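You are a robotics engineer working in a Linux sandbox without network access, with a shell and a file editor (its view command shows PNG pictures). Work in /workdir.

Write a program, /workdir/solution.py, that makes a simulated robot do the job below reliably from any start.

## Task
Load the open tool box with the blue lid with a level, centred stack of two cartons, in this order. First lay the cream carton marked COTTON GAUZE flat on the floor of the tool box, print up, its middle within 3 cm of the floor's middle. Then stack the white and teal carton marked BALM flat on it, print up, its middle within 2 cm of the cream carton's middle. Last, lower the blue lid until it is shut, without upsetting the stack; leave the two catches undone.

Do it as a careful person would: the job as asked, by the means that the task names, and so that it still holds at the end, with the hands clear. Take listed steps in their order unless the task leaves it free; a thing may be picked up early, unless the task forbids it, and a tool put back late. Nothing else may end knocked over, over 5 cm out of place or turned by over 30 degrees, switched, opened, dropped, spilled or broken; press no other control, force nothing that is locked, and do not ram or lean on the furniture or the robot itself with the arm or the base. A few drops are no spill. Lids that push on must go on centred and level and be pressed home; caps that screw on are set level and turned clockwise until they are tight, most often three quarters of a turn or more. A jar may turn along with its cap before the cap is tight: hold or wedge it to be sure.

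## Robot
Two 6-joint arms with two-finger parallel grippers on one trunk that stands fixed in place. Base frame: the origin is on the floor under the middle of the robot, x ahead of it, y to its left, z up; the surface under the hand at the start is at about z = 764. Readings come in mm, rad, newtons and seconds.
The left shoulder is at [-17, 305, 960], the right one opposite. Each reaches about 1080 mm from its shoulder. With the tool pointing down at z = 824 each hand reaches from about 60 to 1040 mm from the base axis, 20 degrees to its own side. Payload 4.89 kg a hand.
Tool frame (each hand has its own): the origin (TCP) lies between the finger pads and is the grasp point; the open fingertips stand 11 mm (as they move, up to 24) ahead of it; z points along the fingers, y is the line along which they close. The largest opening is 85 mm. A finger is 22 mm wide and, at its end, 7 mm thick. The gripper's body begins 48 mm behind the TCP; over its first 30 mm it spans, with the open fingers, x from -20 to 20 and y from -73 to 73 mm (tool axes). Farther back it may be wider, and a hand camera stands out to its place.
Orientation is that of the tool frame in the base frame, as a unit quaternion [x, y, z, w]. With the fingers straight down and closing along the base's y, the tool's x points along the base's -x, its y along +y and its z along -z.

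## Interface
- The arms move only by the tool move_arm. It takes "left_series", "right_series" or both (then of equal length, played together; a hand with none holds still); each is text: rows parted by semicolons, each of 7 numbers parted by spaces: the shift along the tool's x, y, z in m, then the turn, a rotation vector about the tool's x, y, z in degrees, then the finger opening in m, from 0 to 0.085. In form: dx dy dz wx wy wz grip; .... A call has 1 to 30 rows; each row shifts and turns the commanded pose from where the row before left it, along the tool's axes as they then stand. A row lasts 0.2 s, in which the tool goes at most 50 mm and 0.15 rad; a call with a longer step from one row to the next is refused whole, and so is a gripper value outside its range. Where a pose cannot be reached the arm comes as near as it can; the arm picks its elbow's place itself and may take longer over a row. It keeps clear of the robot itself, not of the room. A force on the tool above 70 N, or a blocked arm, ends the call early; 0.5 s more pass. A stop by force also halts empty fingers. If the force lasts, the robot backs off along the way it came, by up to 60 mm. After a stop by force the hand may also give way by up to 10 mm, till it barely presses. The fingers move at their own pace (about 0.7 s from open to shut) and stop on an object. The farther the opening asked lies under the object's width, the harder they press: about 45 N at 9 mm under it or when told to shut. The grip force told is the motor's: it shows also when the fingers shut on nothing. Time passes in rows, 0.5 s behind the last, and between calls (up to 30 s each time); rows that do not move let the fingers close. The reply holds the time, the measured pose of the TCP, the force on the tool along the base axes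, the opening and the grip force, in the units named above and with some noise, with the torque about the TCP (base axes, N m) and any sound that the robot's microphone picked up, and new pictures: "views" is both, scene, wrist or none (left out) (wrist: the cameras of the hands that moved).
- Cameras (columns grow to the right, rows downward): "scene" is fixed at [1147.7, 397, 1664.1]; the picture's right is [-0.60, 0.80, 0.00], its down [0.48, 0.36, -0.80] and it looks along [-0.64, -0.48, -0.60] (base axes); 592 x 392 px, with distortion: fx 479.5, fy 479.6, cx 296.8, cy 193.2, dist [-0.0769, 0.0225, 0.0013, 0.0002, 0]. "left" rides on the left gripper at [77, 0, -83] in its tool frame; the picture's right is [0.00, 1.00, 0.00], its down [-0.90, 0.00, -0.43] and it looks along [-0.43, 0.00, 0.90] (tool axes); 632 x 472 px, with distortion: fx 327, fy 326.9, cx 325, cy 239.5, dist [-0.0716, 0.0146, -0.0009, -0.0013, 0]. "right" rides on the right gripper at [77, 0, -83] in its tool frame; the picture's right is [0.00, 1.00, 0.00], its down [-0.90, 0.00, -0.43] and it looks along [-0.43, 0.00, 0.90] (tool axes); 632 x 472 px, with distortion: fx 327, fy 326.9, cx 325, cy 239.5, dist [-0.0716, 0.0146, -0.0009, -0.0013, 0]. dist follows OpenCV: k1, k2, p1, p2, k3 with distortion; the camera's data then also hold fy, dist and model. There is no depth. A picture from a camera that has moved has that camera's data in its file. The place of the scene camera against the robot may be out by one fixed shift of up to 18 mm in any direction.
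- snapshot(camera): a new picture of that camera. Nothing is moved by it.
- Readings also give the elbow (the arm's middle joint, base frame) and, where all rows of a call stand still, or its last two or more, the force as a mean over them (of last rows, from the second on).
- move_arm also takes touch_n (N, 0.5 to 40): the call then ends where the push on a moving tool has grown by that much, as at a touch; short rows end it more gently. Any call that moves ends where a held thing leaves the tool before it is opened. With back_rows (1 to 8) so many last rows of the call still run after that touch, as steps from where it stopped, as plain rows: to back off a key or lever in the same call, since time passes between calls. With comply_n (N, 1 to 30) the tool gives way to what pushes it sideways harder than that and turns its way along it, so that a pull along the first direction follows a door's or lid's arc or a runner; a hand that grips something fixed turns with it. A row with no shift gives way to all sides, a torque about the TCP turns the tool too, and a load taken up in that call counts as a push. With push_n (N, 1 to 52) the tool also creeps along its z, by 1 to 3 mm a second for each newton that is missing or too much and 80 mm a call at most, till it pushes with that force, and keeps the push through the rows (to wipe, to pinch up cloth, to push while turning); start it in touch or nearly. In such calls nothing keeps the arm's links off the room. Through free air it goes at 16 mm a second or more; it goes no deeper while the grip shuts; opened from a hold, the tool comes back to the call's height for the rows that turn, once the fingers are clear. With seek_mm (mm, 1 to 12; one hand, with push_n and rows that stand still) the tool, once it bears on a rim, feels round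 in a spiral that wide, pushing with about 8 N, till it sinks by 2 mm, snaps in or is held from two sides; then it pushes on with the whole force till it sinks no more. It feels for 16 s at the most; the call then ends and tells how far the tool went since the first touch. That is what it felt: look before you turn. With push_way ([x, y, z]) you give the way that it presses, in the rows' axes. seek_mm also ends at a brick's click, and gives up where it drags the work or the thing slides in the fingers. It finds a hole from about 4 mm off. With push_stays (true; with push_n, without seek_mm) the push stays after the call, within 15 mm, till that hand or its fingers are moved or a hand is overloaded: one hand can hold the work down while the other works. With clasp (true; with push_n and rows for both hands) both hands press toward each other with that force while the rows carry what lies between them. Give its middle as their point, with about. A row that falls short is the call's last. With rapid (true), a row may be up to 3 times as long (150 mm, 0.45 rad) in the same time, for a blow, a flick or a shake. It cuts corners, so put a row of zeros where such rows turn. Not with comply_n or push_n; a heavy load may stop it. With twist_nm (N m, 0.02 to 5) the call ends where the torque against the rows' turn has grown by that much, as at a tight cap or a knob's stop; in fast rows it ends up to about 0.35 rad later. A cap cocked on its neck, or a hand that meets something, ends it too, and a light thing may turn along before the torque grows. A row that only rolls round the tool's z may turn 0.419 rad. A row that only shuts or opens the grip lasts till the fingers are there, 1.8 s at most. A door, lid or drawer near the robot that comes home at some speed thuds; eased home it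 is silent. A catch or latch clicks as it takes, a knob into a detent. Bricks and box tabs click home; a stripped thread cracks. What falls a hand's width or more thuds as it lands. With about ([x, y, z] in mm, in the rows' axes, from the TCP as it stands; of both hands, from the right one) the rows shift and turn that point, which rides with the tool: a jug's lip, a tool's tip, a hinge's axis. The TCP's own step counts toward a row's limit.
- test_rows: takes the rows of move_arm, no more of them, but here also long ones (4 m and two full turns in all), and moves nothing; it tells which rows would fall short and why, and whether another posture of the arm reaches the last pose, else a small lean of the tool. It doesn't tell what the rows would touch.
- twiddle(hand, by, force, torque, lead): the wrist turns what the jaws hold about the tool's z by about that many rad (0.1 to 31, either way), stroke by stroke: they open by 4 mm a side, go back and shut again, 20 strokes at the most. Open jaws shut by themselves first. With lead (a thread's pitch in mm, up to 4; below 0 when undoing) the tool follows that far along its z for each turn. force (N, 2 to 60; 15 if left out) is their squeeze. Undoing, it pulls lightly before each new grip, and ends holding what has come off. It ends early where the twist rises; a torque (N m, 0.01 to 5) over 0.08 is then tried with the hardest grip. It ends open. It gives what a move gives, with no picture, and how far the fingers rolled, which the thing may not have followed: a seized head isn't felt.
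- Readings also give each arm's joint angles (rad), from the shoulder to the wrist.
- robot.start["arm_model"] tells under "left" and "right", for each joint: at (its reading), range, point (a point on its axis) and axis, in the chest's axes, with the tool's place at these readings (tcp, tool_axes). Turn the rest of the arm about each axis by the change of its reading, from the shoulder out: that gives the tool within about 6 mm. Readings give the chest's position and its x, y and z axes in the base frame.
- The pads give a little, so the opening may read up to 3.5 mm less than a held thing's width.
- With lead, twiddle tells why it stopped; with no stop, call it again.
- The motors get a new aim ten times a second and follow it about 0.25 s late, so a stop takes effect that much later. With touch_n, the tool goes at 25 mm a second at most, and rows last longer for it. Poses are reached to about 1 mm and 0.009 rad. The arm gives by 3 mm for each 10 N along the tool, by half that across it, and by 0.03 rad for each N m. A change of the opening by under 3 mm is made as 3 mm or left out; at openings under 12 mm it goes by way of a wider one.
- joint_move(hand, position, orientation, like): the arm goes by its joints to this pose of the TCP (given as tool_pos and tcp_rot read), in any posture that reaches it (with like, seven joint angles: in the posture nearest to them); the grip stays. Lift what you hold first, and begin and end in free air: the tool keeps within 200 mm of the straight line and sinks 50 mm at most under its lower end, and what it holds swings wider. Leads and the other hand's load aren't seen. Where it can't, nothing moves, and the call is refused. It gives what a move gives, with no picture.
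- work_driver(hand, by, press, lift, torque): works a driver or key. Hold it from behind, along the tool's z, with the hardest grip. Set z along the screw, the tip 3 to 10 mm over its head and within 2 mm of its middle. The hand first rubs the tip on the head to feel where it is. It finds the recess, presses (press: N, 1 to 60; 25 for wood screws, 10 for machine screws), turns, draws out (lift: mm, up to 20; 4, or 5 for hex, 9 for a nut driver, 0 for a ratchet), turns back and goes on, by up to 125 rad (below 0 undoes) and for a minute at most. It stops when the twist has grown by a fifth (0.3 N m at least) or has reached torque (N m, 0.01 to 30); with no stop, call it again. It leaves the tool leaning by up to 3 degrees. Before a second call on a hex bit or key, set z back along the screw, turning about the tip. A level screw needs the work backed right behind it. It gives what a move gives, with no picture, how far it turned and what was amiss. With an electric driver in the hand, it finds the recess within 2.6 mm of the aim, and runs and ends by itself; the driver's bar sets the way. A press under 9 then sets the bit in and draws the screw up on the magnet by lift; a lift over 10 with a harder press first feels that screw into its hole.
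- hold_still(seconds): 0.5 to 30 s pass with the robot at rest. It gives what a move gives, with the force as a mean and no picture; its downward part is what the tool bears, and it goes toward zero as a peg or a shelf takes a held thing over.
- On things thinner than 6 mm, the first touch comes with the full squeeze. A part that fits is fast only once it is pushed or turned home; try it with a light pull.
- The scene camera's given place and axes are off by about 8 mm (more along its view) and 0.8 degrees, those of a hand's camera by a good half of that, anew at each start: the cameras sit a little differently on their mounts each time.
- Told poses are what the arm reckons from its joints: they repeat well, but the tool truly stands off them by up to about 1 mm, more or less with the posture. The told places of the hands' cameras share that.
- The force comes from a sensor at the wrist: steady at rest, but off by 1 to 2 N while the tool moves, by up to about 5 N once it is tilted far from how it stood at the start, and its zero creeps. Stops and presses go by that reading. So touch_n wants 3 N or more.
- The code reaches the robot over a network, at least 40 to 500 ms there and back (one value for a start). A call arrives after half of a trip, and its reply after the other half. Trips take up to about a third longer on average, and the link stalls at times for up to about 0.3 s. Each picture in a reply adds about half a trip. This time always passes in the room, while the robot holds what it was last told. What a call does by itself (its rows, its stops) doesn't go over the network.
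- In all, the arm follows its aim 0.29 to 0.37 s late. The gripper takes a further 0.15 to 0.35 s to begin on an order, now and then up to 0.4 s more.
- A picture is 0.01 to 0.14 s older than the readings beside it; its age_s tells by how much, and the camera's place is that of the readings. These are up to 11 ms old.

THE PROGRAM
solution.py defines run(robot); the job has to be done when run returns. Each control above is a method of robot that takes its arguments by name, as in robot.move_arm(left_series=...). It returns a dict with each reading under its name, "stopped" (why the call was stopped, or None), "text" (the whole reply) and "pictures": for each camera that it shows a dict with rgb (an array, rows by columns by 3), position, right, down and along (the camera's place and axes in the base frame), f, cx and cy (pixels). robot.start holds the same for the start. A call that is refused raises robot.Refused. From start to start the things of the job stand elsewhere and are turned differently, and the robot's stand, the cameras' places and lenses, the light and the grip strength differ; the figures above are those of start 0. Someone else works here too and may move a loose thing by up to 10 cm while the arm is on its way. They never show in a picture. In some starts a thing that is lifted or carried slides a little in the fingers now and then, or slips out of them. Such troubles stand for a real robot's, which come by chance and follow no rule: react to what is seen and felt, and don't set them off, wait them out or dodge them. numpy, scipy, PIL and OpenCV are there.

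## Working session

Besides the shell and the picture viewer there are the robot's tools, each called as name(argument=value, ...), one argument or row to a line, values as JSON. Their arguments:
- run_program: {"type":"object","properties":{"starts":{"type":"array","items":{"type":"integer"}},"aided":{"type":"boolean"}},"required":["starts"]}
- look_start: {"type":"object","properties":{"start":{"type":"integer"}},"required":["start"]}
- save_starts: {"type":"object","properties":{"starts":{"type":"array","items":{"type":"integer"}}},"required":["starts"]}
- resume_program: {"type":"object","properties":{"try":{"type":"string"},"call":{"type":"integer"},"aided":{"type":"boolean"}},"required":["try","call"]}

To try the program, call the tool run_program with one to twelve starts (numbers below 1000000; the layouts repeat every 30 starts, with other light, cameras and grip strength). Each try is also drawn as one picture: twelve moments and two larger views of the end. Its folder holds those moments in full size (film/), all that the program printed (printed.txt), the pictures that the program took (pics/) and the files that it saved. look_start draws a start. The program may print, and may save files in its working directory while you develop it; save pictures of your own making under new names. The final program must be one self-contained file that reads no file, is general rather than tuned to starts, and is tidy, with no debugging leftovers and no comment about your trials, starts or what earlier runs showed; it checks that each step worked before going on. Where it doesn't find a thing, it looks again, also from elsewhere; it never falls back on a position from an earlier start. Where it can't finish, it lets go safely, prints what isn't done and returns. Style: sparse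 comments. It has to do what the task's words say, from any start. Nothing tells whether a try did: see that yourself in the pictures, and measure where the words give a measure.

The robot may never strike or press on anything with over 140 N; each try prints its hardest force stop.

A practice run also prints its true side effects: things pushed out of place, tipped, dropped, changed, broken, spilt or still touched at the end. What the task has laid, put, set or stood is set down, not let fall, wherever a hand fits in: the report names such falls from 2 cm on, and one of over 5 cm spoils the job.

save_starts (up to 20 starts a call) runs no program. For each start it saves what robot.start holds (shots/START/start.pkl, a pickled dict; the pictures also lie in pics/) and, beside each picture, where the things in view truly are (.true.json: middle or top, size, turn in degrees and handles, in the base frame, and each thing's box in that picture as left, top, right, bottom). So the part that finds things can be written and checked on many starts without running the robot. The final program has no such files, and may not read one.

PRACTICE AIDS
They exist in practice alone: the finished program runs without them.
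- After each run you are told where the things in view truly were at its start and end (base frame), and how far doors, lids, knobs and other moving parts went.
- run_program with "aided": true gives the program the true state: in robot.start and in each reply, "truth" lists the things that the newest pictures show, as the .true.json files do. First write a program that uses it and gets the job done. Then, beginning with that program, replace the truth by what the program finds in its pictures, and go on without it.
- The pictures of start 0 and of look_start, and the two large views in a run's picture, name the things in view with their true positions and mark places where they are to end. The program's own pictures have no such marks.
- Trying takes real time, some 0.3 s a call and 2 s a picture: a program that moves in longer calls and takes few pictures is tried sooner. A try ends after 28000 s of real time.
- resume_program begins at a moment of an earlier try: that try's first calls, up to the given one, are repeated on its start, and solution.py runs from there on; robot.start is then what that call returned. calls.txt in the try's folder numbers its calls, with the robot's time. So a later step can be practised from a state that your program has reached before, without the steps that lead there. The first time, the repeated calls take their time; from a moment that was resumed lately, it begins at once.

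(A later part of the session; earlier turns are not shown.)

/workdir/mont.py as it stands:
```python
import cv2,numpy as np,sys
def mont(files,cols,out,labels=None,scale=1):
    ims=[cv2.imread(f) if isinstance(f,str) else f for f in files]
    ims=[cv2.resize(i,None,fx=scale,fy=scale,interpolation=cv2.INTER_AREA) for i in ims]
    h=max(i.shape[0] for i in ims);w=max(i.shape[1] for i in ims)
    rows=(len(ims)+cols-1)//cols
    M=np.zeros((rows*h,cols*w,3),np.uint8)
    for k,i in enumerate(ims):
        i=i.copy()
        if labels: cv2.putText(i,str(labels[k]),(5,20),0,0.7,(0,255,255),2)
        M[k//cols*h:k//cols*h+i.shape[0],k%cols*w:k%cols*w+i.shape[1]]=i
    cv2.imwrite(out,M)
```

View /tmp/m.png

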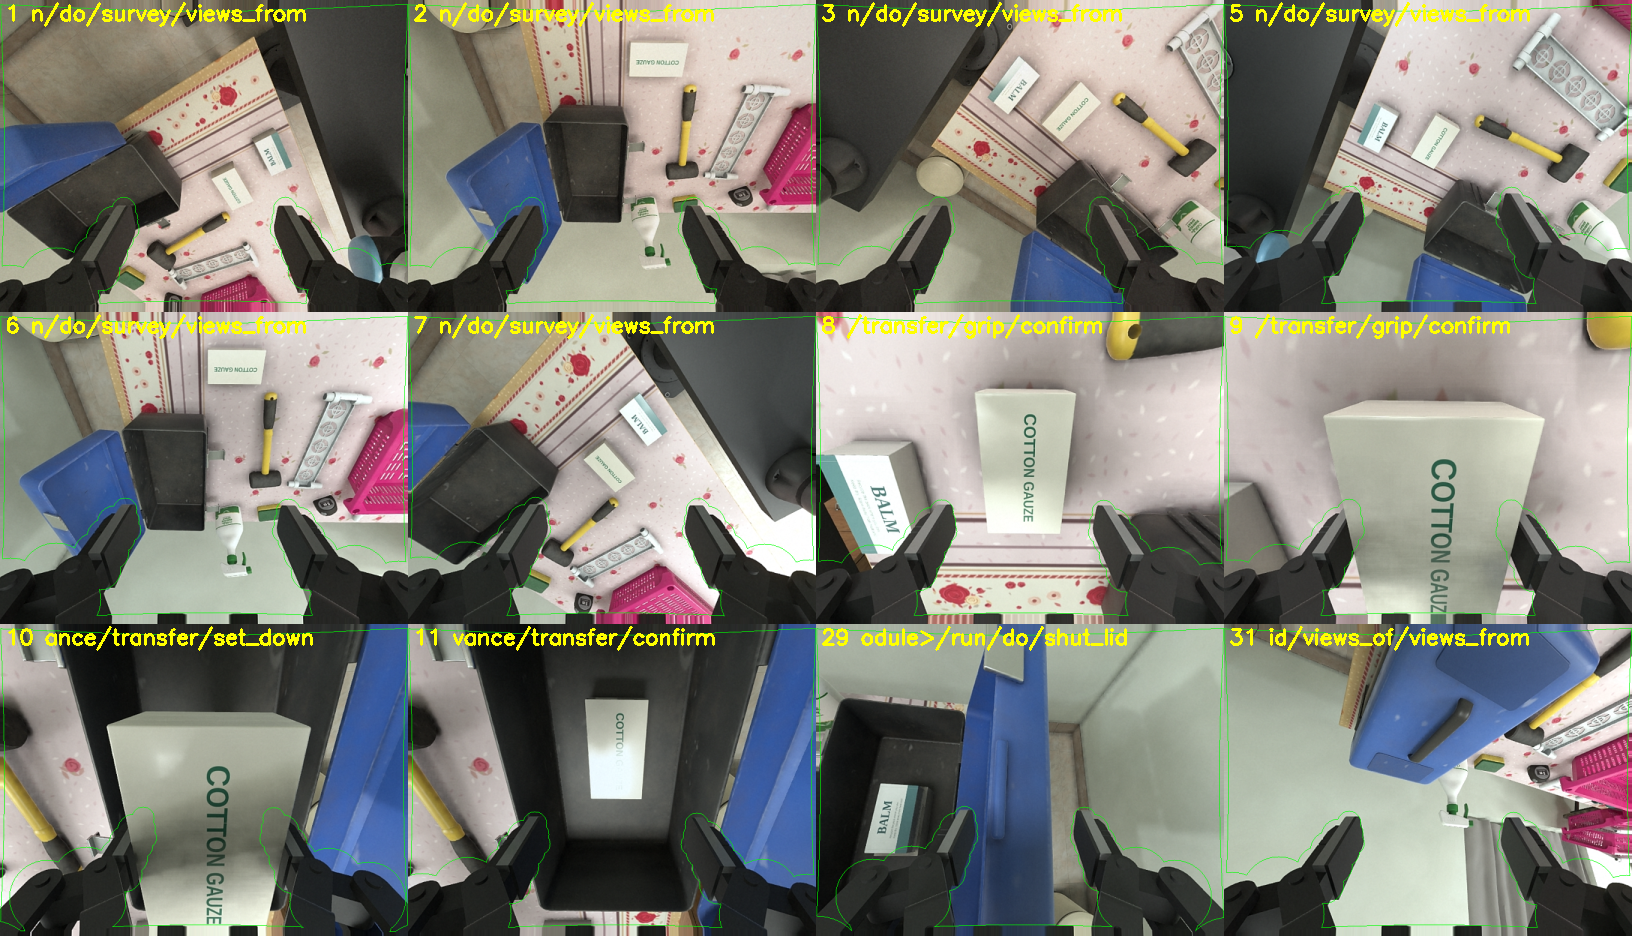

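```bash
cd /workdir/dev && ls -la && cat p1_geom.py p3a_view.py data.py
```

```text
total 152
drwxr-xr-x 2 agent agent  4096 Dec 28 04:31 .
drwxr-xr-x 7 agent agent  4096 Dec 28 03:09 ..
-rw-r--r-- 1 agent agent  4747 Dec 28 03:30 aid1.py
-rw-r--r-- 1 agent agent  2724 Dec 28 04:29 aid2.py
-rw-r--r-- 1 agent agent  3133 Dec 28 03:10 cal.py
-rw-r--r-- 1 agent agent  1293 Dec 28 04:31 data.py
-rw-r--r-- 1 agent agent  1135 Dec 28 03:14 gr.py
-rw-r--r-- 1 agent agent   666 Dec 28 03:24 lay.py
-rw-r--r-- 1 agent agent  1349 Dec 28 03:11 ov.py
-rw-r--r-- 1 agent agent  1657 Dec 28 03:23 ov2.py
-rw-r--r-- 1 agent agent 13500 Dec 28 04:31 p1_geom.py
-rw-r--r-- 1 agent agent 16745 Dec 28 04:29 p2_plan.py
-rw-r--r-- 1 agent agent  6067 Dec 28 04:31 p3a_view.py
-rw-r--r-- 1 agent agent  2270 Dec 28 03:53 p4_move.py
-rw-r--r-- 1 agent agent 15905 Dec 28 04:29 p5_job.py
-rw-r--r-- 1 agent agent   974 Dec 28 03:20 room.py
-rw-r--r-- 1 agent agent   588 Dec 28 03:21 tk.py
-rw-r--r-- 1 agent agent  1073 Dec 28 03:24 tl.py
-rw-r--r-- 1 agent agent  1461 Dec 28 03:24 tl2.py
-rw-r--r-- 1 agent agent   980 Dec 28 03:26 tl3.py
-rw-r--r-- 1 agent agent   383 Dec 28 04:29 tl4.py
-rw-r--r-- 1 agent agent   933 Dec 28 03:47 tl5.py
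-rw-r--r-- 1 agent agent  1383 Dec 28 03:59 tl6.py
-rw-r--r-- 1 agent agent  1148 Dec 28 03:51 tp.py
-rw-r--r-- 1 agent agent   322 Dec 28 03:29 tp5.py
-rw-r--r-- 1 agent agent  1927 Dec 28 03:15 xbase.py
"""Stack two cartons in the tool box and lower its lid. Lengths are mm in the base frame."""
import functools
import itertools

import cv2
import numpy as np
from scipy.optimize import least_squares
from scipy.spatial.transform import Rotation

HANDS = ("left", "right")
TABLE = 764.0
UP = np.array([0.0, 0.0, 1.0])
OPEN = 85.0
CAMERA = np.array([77.0, 0.0, -83.0])

# Tool box frame: origin under the floor's middle, x along the hinge, y toward it.
FLOOR, RIM, LID_TOP, LID_OPEN = 4.0, 124.0, 179.0, 105.0
HINGE = np.array([0.0, 106.0, RIM])
BAR = np.array([0.0, 0.0, 192.0])
LIP = np.array([0.0, -107.0, 126.0])

# Grid on which the table is mapped.
MAP_CORNER, MAP_STEP, MAP_CELLS = np.array([150.0, -550.0]), 2.0, (450, 600)

GAUZE, BALM = "gauze carton", "balm carton"
SIZE = {GAUZE: np.array([130.0, 72.0, 45.0]), BALM: np.array([115.0, 62.0, 40.0])}

# The turn that brings each face of a carton to the top.
FACES = {"print": (0, 0, 0), "back": (180, 0, 0), "side": (90, 0, 0), "other side": (-90, 0, 0),
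         "end": (0, 90, 0), "other end": (0, -90, 0)}


class Trouble(Exception):
    """The job can't be finished; the message says what was seen or felt."""


class Upset(Trouble):
    """A step failed, but may work after a fresh look."""


def unit(v):
    return v / np.linalg.norm(v, axis=-1, keepdims=True)


def dot(a, b):
    return np.sum(a * b, axis=-1)


def pose(xyz=(0, 0, 0), turn=(0, 0, 0)):
    """4x4 pose from a position and a rotation vector in degrees."""
    T = np.eye(4)
    T[:3, :3] = Rotation.from_rotvec(np.array(turn, float), degrees=True).as_matrix()
    T[:3, 3] = xyz
    return T


def inv(T):
    return np.linalg.inv(T)


def apply(T, points):
    return points @ np.swapaxes(T[..., :3, :3], -1, -2) + T[..., None, :3, 3]


def shifted(T, by):
    T = np.array(T)
    T[..., :3, 3] += by
    return T


def rotvec(T):
    return Rotation.from_matrix(T[..., :3, :3]).as_rotvec(degrees=True)


def apart(A, B):
    """Distance and angle between two poses."""
    return np.linalg.norm(A[:3, 3] - B[:3, 3]), np.linalg.norm(rotvec(inv(A) @ B))


def line(A, B, step=20.0, turn=6.0):
    """Poses after A up to B along a straight line."""
    dist, angle = apart(A, B)
    n = max(1, int(np.ceil(max(dist / step, angle / turn))))
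    w, d = rotvec(inv(A) @ B), B[:3, 3] - A[:3, 3]
    return np.array([shifted(A @ pose(turn=w * k / n), d * k / n) for k in range(1, n + 1)])


def tilt_of(T):
    """Angle between a pose's z and the vertical."""
    return np.degrees(np.arccos(np.clip(T[..., 2, 2], -1, 1)))


def yaw_of(T):
    return np.degrees(np.arctan2(T[1, 0], T[0, 0]))


def lid_pose(box, angle):
    """Pose of the lid, whose frame is the box's when it is shut."""
    return box @ pose(HINGE, (-angle, 0, 0)) @ pose(-HINGE)


def pointing_down(xyz, yaw=0.0, tilt=0.0):
    """Tool pose; at yaw 0 the camera is on the robot's side, and tilt > 0 points away from it."""
    return pose(xyz, (0, 0, yaw)) @ pose(turn=(0, 180 - tilt, 0))


def resting_pose(name, face, xy, yaw, support):
    turned = pose(turn=FACES[face])
    return pose((*xy, support + np.abs(turned[2, :3]) @ SIZE[name] / 2), (0, 0, yaw)) @ turned


def top_face(T):
    return max(FACES, key=lambda face: pose(turn=FACES[face])[2, :3] @ T[2, :3])


def map_points(z, step=MAP_STEP):
    """The table's grid at a height; rows go along x and columns along y."""
    x, y = np.meshgrid(*[low + np.arange(0, n * MAP_STEP, step) for low, n in zip(MAP_CORNER, MAP_CELLS)], indexing="ij")
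    return np.dstack([x, y, np.full_like(x, z)])


def fingertip(opening):
    """How far the fingertips stand ahead of the TCP."""
    return np.sqrt(57.5 ** 2 - (opening / 2 - 5.5) ** 2) - 33.0


def box_distance(points, middle, half):
    d = np.abs(points - middle) - half
    return np.linalg.norm(np.maximum(d, 0), axis=-1) + np.minimum(d.max(axis=-1), 0)


def segment_distance(points, a, b):
    a, ab = a[:, None], (b - a)[:, None]
    t = np.clip(dot(points - a, ab) / dot(ab, ab), 0, 1)
    return np.linalg.norm(points - a - t[..., None] * ab, axis=-1)


# ---------------------------------------------------------------- arms and free space

def hand_spheres(opening):
    """Rows of x, y, z, radius in the tool frame: (fingers, rest of the hand)."""
    y, tip = opening / 2, fingertip(opening)
    knuckle = (54 + opening * 0.095, -62 - opening ** 2 / 314)
    fingers, body = [], []
    for s in (-1, 1):
        fingers += [(x, s * (y + 3.7), tip - 3.5, 3.7) for x in (-7.5, 0, 7.5)]
        fingers += [(x, s * (y + 6.3), tip - z, 6.3) for x in (-5, 5) for z in (12, 22, 32)]
        for x in (-6, 6):
            body += [(x, s * (y + 14), tip - 45, 11), (x, s * (y + 25), tip - 52, 11),
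                     (x, s * knuckle[0], knuckle[1], 11),
                     (x, s * (y + 25 + knuckle[0]) / 2, (tip - 52 + knuckle[1]) / 2, 11)]
        body += [(0, s * 18, -68, 22), (0, s * 22, -88, 22), (-50, s * 11, -85, 9), (-50, s * 11, -118, 9)]
    body += [(0, 0, -68, 22), (0, 0, -116, 42), (0, 0, -145, 43), (80, 0, -97, 27), (50, 0, -112, 12)]
    return np.array(fingers, float), np.array(body, float)


class Arm:
    """Closed-form kinematics of one arm, elbow up and wrist unflipped."""
    UPPER, FORE, OFFSET, WRIST, TOOL = 425.0, 392.0, 134.0, 100.0, 242.0

    def __init__(self, start, name):
        model = start["arm_model"][name]
        self.name, self.side = name, 1.0 if name == "left" else -1.0
        self.base = np.array(model["point"][0]) + start["chest position"]
        self.limits = np.delete(np.array(model["range"]), 2, axis=0)

    def solve(self, T):
        """Joint angles, the points and axes along the arm, and whether each pose is well in reach."""
        x, z = T[:, :3, 0], T[:, :3, 2]
        wrist = T[:, :3, 3] - self.TOOL * z
        r = wrist - self.base
        flat = np.maximum(np.hypot(r[:, 0], r[:, 1]), self.OFFSET)
        heading = np.arctan2(r[:, 1], r[:, 0]) + self.side * np.arcsin(self.OFFSET / flat)
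        ahead = np.stack([np.cos(heading), np.sin(heading), 0 * heading], axis=1)
        out = self.side * np.cross(UP, ahead)
        bend = np.arccos(np.clip(-dot(z, out), -1, 1))
        pitch = np.arctan2(-dot(z, ahead), -z[:, 2])
        link = ahead * np.cos(pitch)[:, None] - UP * np.sin(pitch)[:, None]
        u, v = dot(r - self.WRIST * link, ahead), (r - self.WRIST * link)[:, 2]
        c = (u * u + v * v - self.UPPER ** 2 - self.FORE ** 2) / (2 * self.UPPER * self.FORE)
        elbow = np.arccos(np.clip(c, -1, 1))
        lift = np.arctan2(u, v) - np.arctan2(self.FORE * np.sin(elbow), self.UPPER + self.FORE * np.cos(elbow))
        roll = np.arctan2(self.side * dot(np.cross(link, x), z), -dot(link, x))
        q = np.stack([-self.side * heading, lift, elbow, lift + elbow - pitch, bend, roll], axis=1)
        ok = np.all((q > self.limits[:, 0] + 0.1) & (q < self.limits[:, 1] - 0.1), axis=1)
        ok &= (elbow > 0.3) & (np.sin(bend) > 0.35) & (flat > 230)
        knee = self.base + self.UPPER * (ahead * np.sin(lift)[:, None] + UP * np.cos(lift)[:, None])
        return q, ok, (knee, wrist, link, out)

    def links(self, T, points):
        """Capsules (end, end, radius): shoulder, upper arm, elbow, forearm and three at the wrist."""
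        knee, wrist, link, out = points
        base, z, first = self.base + 0 * out, T[:, :3, 2], wrist - self.WRIST * link
        return [(base, base - 158 * out, 62), (base - 138 * out, knee - 138 * out, 52),
                (knee + 0 * out, knee - 147 * out, 57), (knee - 7 * out, first + 127 * out, 40),
                (first + 147 * out, first, 42), (first, wrist, 42), (wrist - 20 * z, wrist + 70 * z, 42)]

    def with_roll(self, T, roll):
        """The poses turned about the tool's z so that the last joint reads roll."""
        change = -self.side * np.degrees(roll - self.solve(T)[0][:, 5])
        return np.array([t @ pose(turn=(0, 0, c)) for t, c in zip(T, change)])


def beads(capsules, counts):
    """Spheres along capsules: centres (pose, sphere, 3) and radii."""
    centres = [a[:, None] + np.linspace(0, 1, n)[:, None] * (b - a)[:, None] for (a, b, _), n in zip(capsules, counts)]
    return np.concatenate(centres, axis=1), np.repeat([c[2] for c in capsules], counts).astype(float)


class World:
    """What is known of the things, and how much room a pose leaves around them."""
    ARM_MARGIN, CLUTTER, WALL, ROOMY = 10.0, 45.0, 770.0, 25.0

    def __init__(self):
        self.table = TABLE
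        self.box, self.lid = None, LID_OPEN
        self.cartons = {}
        self.resting = {}
        self.arms = {}
        self.bare = np.zeros(MAP_CELLS, bool)

    def over_bare(self, points):
        """Which points lie over table that was seen to be bare."""
        cells = np.clip(((points[..., :2] - MAP_CORNER) / MAP_STEP).round().astype(int), 0, np.subtract(MAP_CELLS, 1))
        return self.bare[cells[..., 0], cells[..., 1]]

    def clutter_risk(self, tools, opening):
        """For each tool pose, how much of the hand is low over places not known to be bare."""
        spheres = np.concatenate(hand_spheres(opening + 6))
        points = apply(tools, spheres[:, :3])
        low = points[..., 2] - spheres[:, 3] < self.table + 55
        return (low & ~self.over_bare(points)).sum(axis=1) / 20

    def in_box(self, T):
        return bool(np.all(np.abs((inv(self.box) @ T)[:3, 3]) < (195, 95, RIM)))

    def tub_distance(self, points):
        p = apply(inv(self.box), points)
        wall = np.abs(box_distance(p[..., :2], 0, np.array([187.5, 87.5])) - 10) - 3.5
        above = p[..., 2] - RIM
        tub = np.hypot(np.maximum(wall, 0), np.maximum(above, 0)) + np.minimum(np.maximum(wall, above), 0)
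        p[..., 0] = np.abs(p[..., 0])
        return np.minimum(tub, box_distance(p, (112, -128, 96), (20, 28, 22)))

    def lid_distance(self, points, angles=None, bar=True):
        angles = [self.lid] if angles is None else angles
        p = apply(inv(np.array([lid_pose(self.box, a) for a in angles])), points)
        d = box_distance(p, (0, -2, (RIM + LID_TOP) / 2), (200, 102, (LID_TOP - RIM) / 2))
        return np.minimum(d, box_distance(p, (0, 0, 188), (80, 11, 10))) if bar else d

    def carton_distance(self, points, skip):
        d = np.full(points.shape[:-1], np.inf)
        for name, T in self.cartons.items():
            if name != skip:
                d = np.minimum(d, box_distance(apply(inv(T), points), 0, SIZE[name] / 2))
        return d

    def room(self, hand, T, opening=OPEN, target=None, load=None, lid_angles=None):
        """Least gap for each tool pose, at most ROOMY, and -inf where it is out of reach.

        The fingers may touch target: a carton or "lid". load holds points of a held thing.
        """
        arm = self.arms[hand]
        _, ok, points = arm.solve(T)
        result = np.full(len(T), -np.inf)
        if not ok.any():
            return result
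        T, points = T[ok], [p[ok] for p in points]
        angles = None if lid_angles is None else np.asarray(lid_angles)[ok]
        links = arm.links(T, points)
        centres, radii = beads(links[1:], (5, 3, 11, 4, 2, 3))
        fingers, body = hand_spheres(opening)
        groups = [("arm", centres, radii + self.ARM_MARGIN), ("body", apply(T, body[:, :3]), body[:, 3]),
                  ("fingers", apply(T, fingers[:, :3]), fingers[:, 3])]
        if load is not None:
            groups.append(("load", apply(T, load), np.zeros(len(load))))
        idle = "right" if hand == "left" else "left"
        at = self.resting[idle][None]
        others = self.arms[idle].links(at, self.arms[idle].solve(at)[2])
        others.append((at[:, :3, 3] - 100 * at[:, :3, 2], at[:, :3, 3] - 60 * at[:, :3, 2], 100))
        least = np.full(len(T), self.ROOMY)
        wall = self.WALL if self.box is None else max(self.WALL, abs(self.box[1, 3]) + 650)
        for part, p, r in groups:
            gaps = [box_distance(p, (14, 0, 740), (140, 552, 58)) - 5, wall - np.abs(p[..., 1]),
                    np.hypot(p[..., 0] + 80, p[..., 1]) - 50,
                    self.carton_distance(p, target if part in ("fingers", "load") or load is not None else None)]
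            gaps += [segment_distance(p, a, b) - radius - 25 for a, b, radius in others]
            if part == "arm":
                gaps.append(p[..., 2] - self.table - self.CLUTTER)
                if self.box is not None:  # tall things may stand unseen beyond the box
                    gaps.append(np.maximum(self.box[0, 3] + 135 - p[..., 0], p[..., 2] - self.table - 300))
            else:
                gaps += [segment_distance(p, a, b) - radius - 12 for a, b, radius in links[:4]]
                height = p[..., 2] - self.table
                gaps.append({"body": height - 12, "fingers": 4 * height - 3 * r, "load": height + self.ROOMY}[part])
            if self.box is not None and not (part == "fingers" and target == "lid"):
                gaps += [self.tub_distance(p), self.lid_distance(p, angles, bar=target != "lid" or part == "arm")]
            least = np.minimum(least, (np.minimum.reduce(gaps) - r).min(axis=1))
        result[ok] = least
        return result

    def path_room(self, hand, path, *args, **kwargs):
        """Least gap along a path, -inf if a joint would have to jump."""
        q, ok, _ = self.arms[hand].solve(path)
        if not ok.all() or (len(q) > 1 and np.abs(np.diff(q, axis=0)).max() > 0.6):
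            return -np.inf
        return self.room(hand, path, *args, **kwargs).min()


# ---------------------------------------------------------------- pictures

class View:
    """An undistorted picture of a hand camera, with the hand itself masked out."""
    BORDER = 24

    def __init__(self, picture, tool, opening, mount):
        self.tool, self.opening = tool, opening
        self.told = pose(picture["position"])
        axes = np.column_stack([picture["right"], picture["down"], picture["along"]])
        self.told[:3, :3] = Rotation.from_matrix(axes).as_matrix()
        self.focal = np.array([picture["f"], picture.get("fy", picture["f"])])
        self.centre = np.array([picture["cx"], picture["cy"]]) + self.BORDER
        raw, flat = (np.array([[self.focal[0], 0, c[0]], [0, self.focal[1], c[1]], [0, 0, 1]])
                     for c in (self.centre - self.BORDER, self.centre))
        rows, columns = picture["rgb"].shape[:2]
        size = (columns + 2 * self.BORDER, rows + 2 * self.BORDER)
        u, v = cv2.initUndistortRectifyMap(raw, np.array(picture.get("dist", [0.0] * 5)), None, flat, size, cv2.CV_32F)
        self.rgb = cv2.remap(picture["rgb"], u, v, cv2.INTER_CUBIC, borderMode=cv2.BORDER_REPLICATE)
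        self.frame = (u > 2) & (v > 2) & (u < columns - 3) & (v < rows - 3)
        self.log = np.log(cv2.GaussianBlur(self.rgb.astype(np.float32), (0, 0), 0.7) + 16)
        self.place(mount)

    def place(self, mount):
        """Set the camera's pose from its measured offset on the mount, or None while that is unknown."""
        self.T = self.told if mount is None else self.told @ mount
        spheres = np.concatenate(hand_spheres(self.opening))
        spheres = spheres[spheres[:, 2] > -70]
        uv, depth = self.project(apply(self.tool, spheres[:, :3]))
        free = self.frame.astype(np.uint8)
        for at, radius in zip(uv, (spheres[:, 3] + (9 if mount is None else 3)) * self.focal[0] / depth):
            cv2.circle(free, tuple(np.clip(at, -2000, 2000).astype(int).tolist()), int(radius), 0, -1)
        self.free = free.astype(np.float32)

    def project(self, points):
        q = (points - self.T[:3, 3]) @ self.T[:3, :3]
        depth = np.maximum(q[..., 2], 1)
        return q[..., :2] / depth[..., None] * self.focal + self.centre, depth

    def rays(self, uv):
        """Directions in the camera's frame."""
        return np.concatenate([(uv - self.centre) / self.focal, np.ones(uv.shape[:-1] + (1,))], axis=-1)

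    def sees(self, points, solids=()):
        """Which points are in the picture and not behind the hand or one of the solids (pose, half size)."""
        uv, depth = self.project(points)
        seen = (sample(self.free, uv) > 0.99) & (depth > 20)
        for T, half in solids:
            eye = apply(inv(T), self.T[None, :3, 3])[0]
            way = (points[seen] - T[:3, 3]) @ T[:3, :3] - eye + 1e-9
            a, b = (-half - eye) / way, (half - eye) / way
            enter, leave = np.minimum(a, b).max(axis=-1), np.maximum(a, b).min(axis=-1)
            seen[seen] = (enter > leave) | (enter > 0.995) | (leave < 0)
        return seen

    def colour(self):
        """Lightness, redness and yellowness, scaled to like contrast."""
        r, g, b = np.moveaxis(self.log, -1, 0)
        return np.dstack([(r + g + b) / 3, 2 * (r - g), g - b])

    def blue(self):
        return np.clip((self.log[..., 2] - self.log[..., :2].max(axis=-1)) / 0.5, 0, 1)

    def edges(self):
        return edge_field(self.colour, 0.012)


def sample(image, uv):
    """Interpolated values of an image at an array of places; zero outside it."""
    flat = np.clip(uv.reshape(-1, 2), -9, 9000).astype(np.float32)
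    grid = np.resize(flat, (len(flat) // 1024 + 1, 1024, 2))
    values = cv2.remap(image, grid, None, cv2.INTER_LINEAR)
    return values.reshape(-1, *image.shape[2:])[:len(flat)].reshape(uv.shape[:-1] + image.shape[2:])


def edge_field(image, faint):
    """Edge direction as cosine and sine of the doubled angle of the gradient; faint edges count half."""
    du, dv = (cv2.Sobel(image, cv2.CV_32F, *order, scale=1 / 8) for order in ((1, 0), (0, 1)))
    uu, vv, uv = dot(du, du), dot(dv, dv), dot(du, dv)
    return np.dstack([uu - vv, 2 * uv]) / (uu + vv + faint ** 2)[..., None]


def calibrate(views):
    """The camera's offset on its mount and the table's height, from matching the table between views."""
    sift, points, found = cv2.SIFT_create(contrastThreshold=0.015), map_points(TABLE, 1.5), []
    for view in views:
        uv = view.project(points)[0]
        mask = cv2.erode(view.sees(points).astype(np.uint8), np.ones((7, 7)))
        keys, features = sift.detectAndCompute(cv2.cvtColor(sample(view.rgb, uv), cv2.COLOR_RGB2GRAY), mask)
        if len(keys) > 10:
            places = np.array([key.pt for key in keys])
            found.append((view.told, places, features, view.rays(sample(uv.astype(np.float32), places))))
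    pairs = []
    for (A, at_a, features_a, rays_a), (B, at_b, features_b, rays_b) in itertools.combinations(found, 2):
        near = np.hypot(*(at_a.T[:, :, None] - at_b.T[:, None])) < 24
        matches = cv2.BFMatcher().knnMatch(features_a, features_b, 2, mask=near.astype(np.uint8))
        good = [m[0] for m in matches if len(m) == 2 and m[0].distance < min(220, 0.7 * m[1].distance)]
        pairs.append((A, rays_a[[m.queryIdx for m in good]], B, rays_b[[m.trainIdx for m in good]]))
    if sum(len(pair[1]) for pair in pairs) < 40:
        return None

    def misfit(x):
        def hit(told, rays):
            T = told @ pose(x[:3], x[3:6])
            ways = rays @ T[:3, :3].T
            return T[:2, 3] + ways[:, :2] * (TABLE + x[6] - T[2, 3]) / ways[:, 2:]
        return np.concatenate([(hit(A, a) - hit(B, b)).ravel() for A, a, B, b in pairs] + [x / (5, 5, 5, 0.5, 0.5, 0.5, 1)])

    x = np.zeros(7)
    for scale in (5, 2, 0.7):
        x = least_squares(misfit, x, loss="cauchy", f_scale=scale).x
    return (pose(x[:3], x[3:6]), TABLE + x[6]) if np.median(np.abs(misfit(x))) < 1.2 else None
import sys,time,glob,pickle,os; sys.path.insert(0,'/workdir'); sys.path.insert(0,'/workdir/dev')
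from mont import mont
for f in('p1_geom','p2_plan','p3a_view','p3b_fit','p3c_eyes'):
    if os.path.exists('/workdir/dev/%s.py'%f): exec(compile(open('/workdir/dev/%s.py'%f).read(),f,'exec'))
KEY={GAUZE:'gauze box',BALM:'balm box'}
def load(run):
    S=pickle.load(open('/workdir/runs/%s/shots.pkl'%run,'rb')); return S
def mounts(run,S=None):
    f='/workdir/runs/%s/mounts.pkl'%run
    if not os.path.exists(f):
        S=S or load(run); M={}
        for h in HANDS:
            V=[View(s['pic'],s['tool'],s['opening'],None) for s in S if s['cam']==h][:4]
            M[h]=calibrate(V)
        pickle.dump(M,open(f,'wb'))
    return pickle.load(open(f,'rb'))
def views(run):
    S=load(run); M=mounts(run,S)
    for s in S: s['view']=View(s['pic'],s['tool'],s['opening'],M[s['cam']][0])
    return S
def true_box(s):
    l=s['truth']['tool box lid']; a=np.arctan2(-l['axis'][1],-l['axis'][0])
    return pose([l['pivot'][0]+106*np.sin(a),l['pivot'][1]-106*np.cos(a),764],(0,0,np.degrees(a))),l['now']
def true_carton(s,n):
    t=s['truth'][KEY[n]]; return pose(t['centre'],(0,0,t['yaw']))
RUNS=sorted(os.path.basename(os.path.dirname(p)) for p in glob.glob('/workdir/runs/01[12]_*/shots.pkl'))
```

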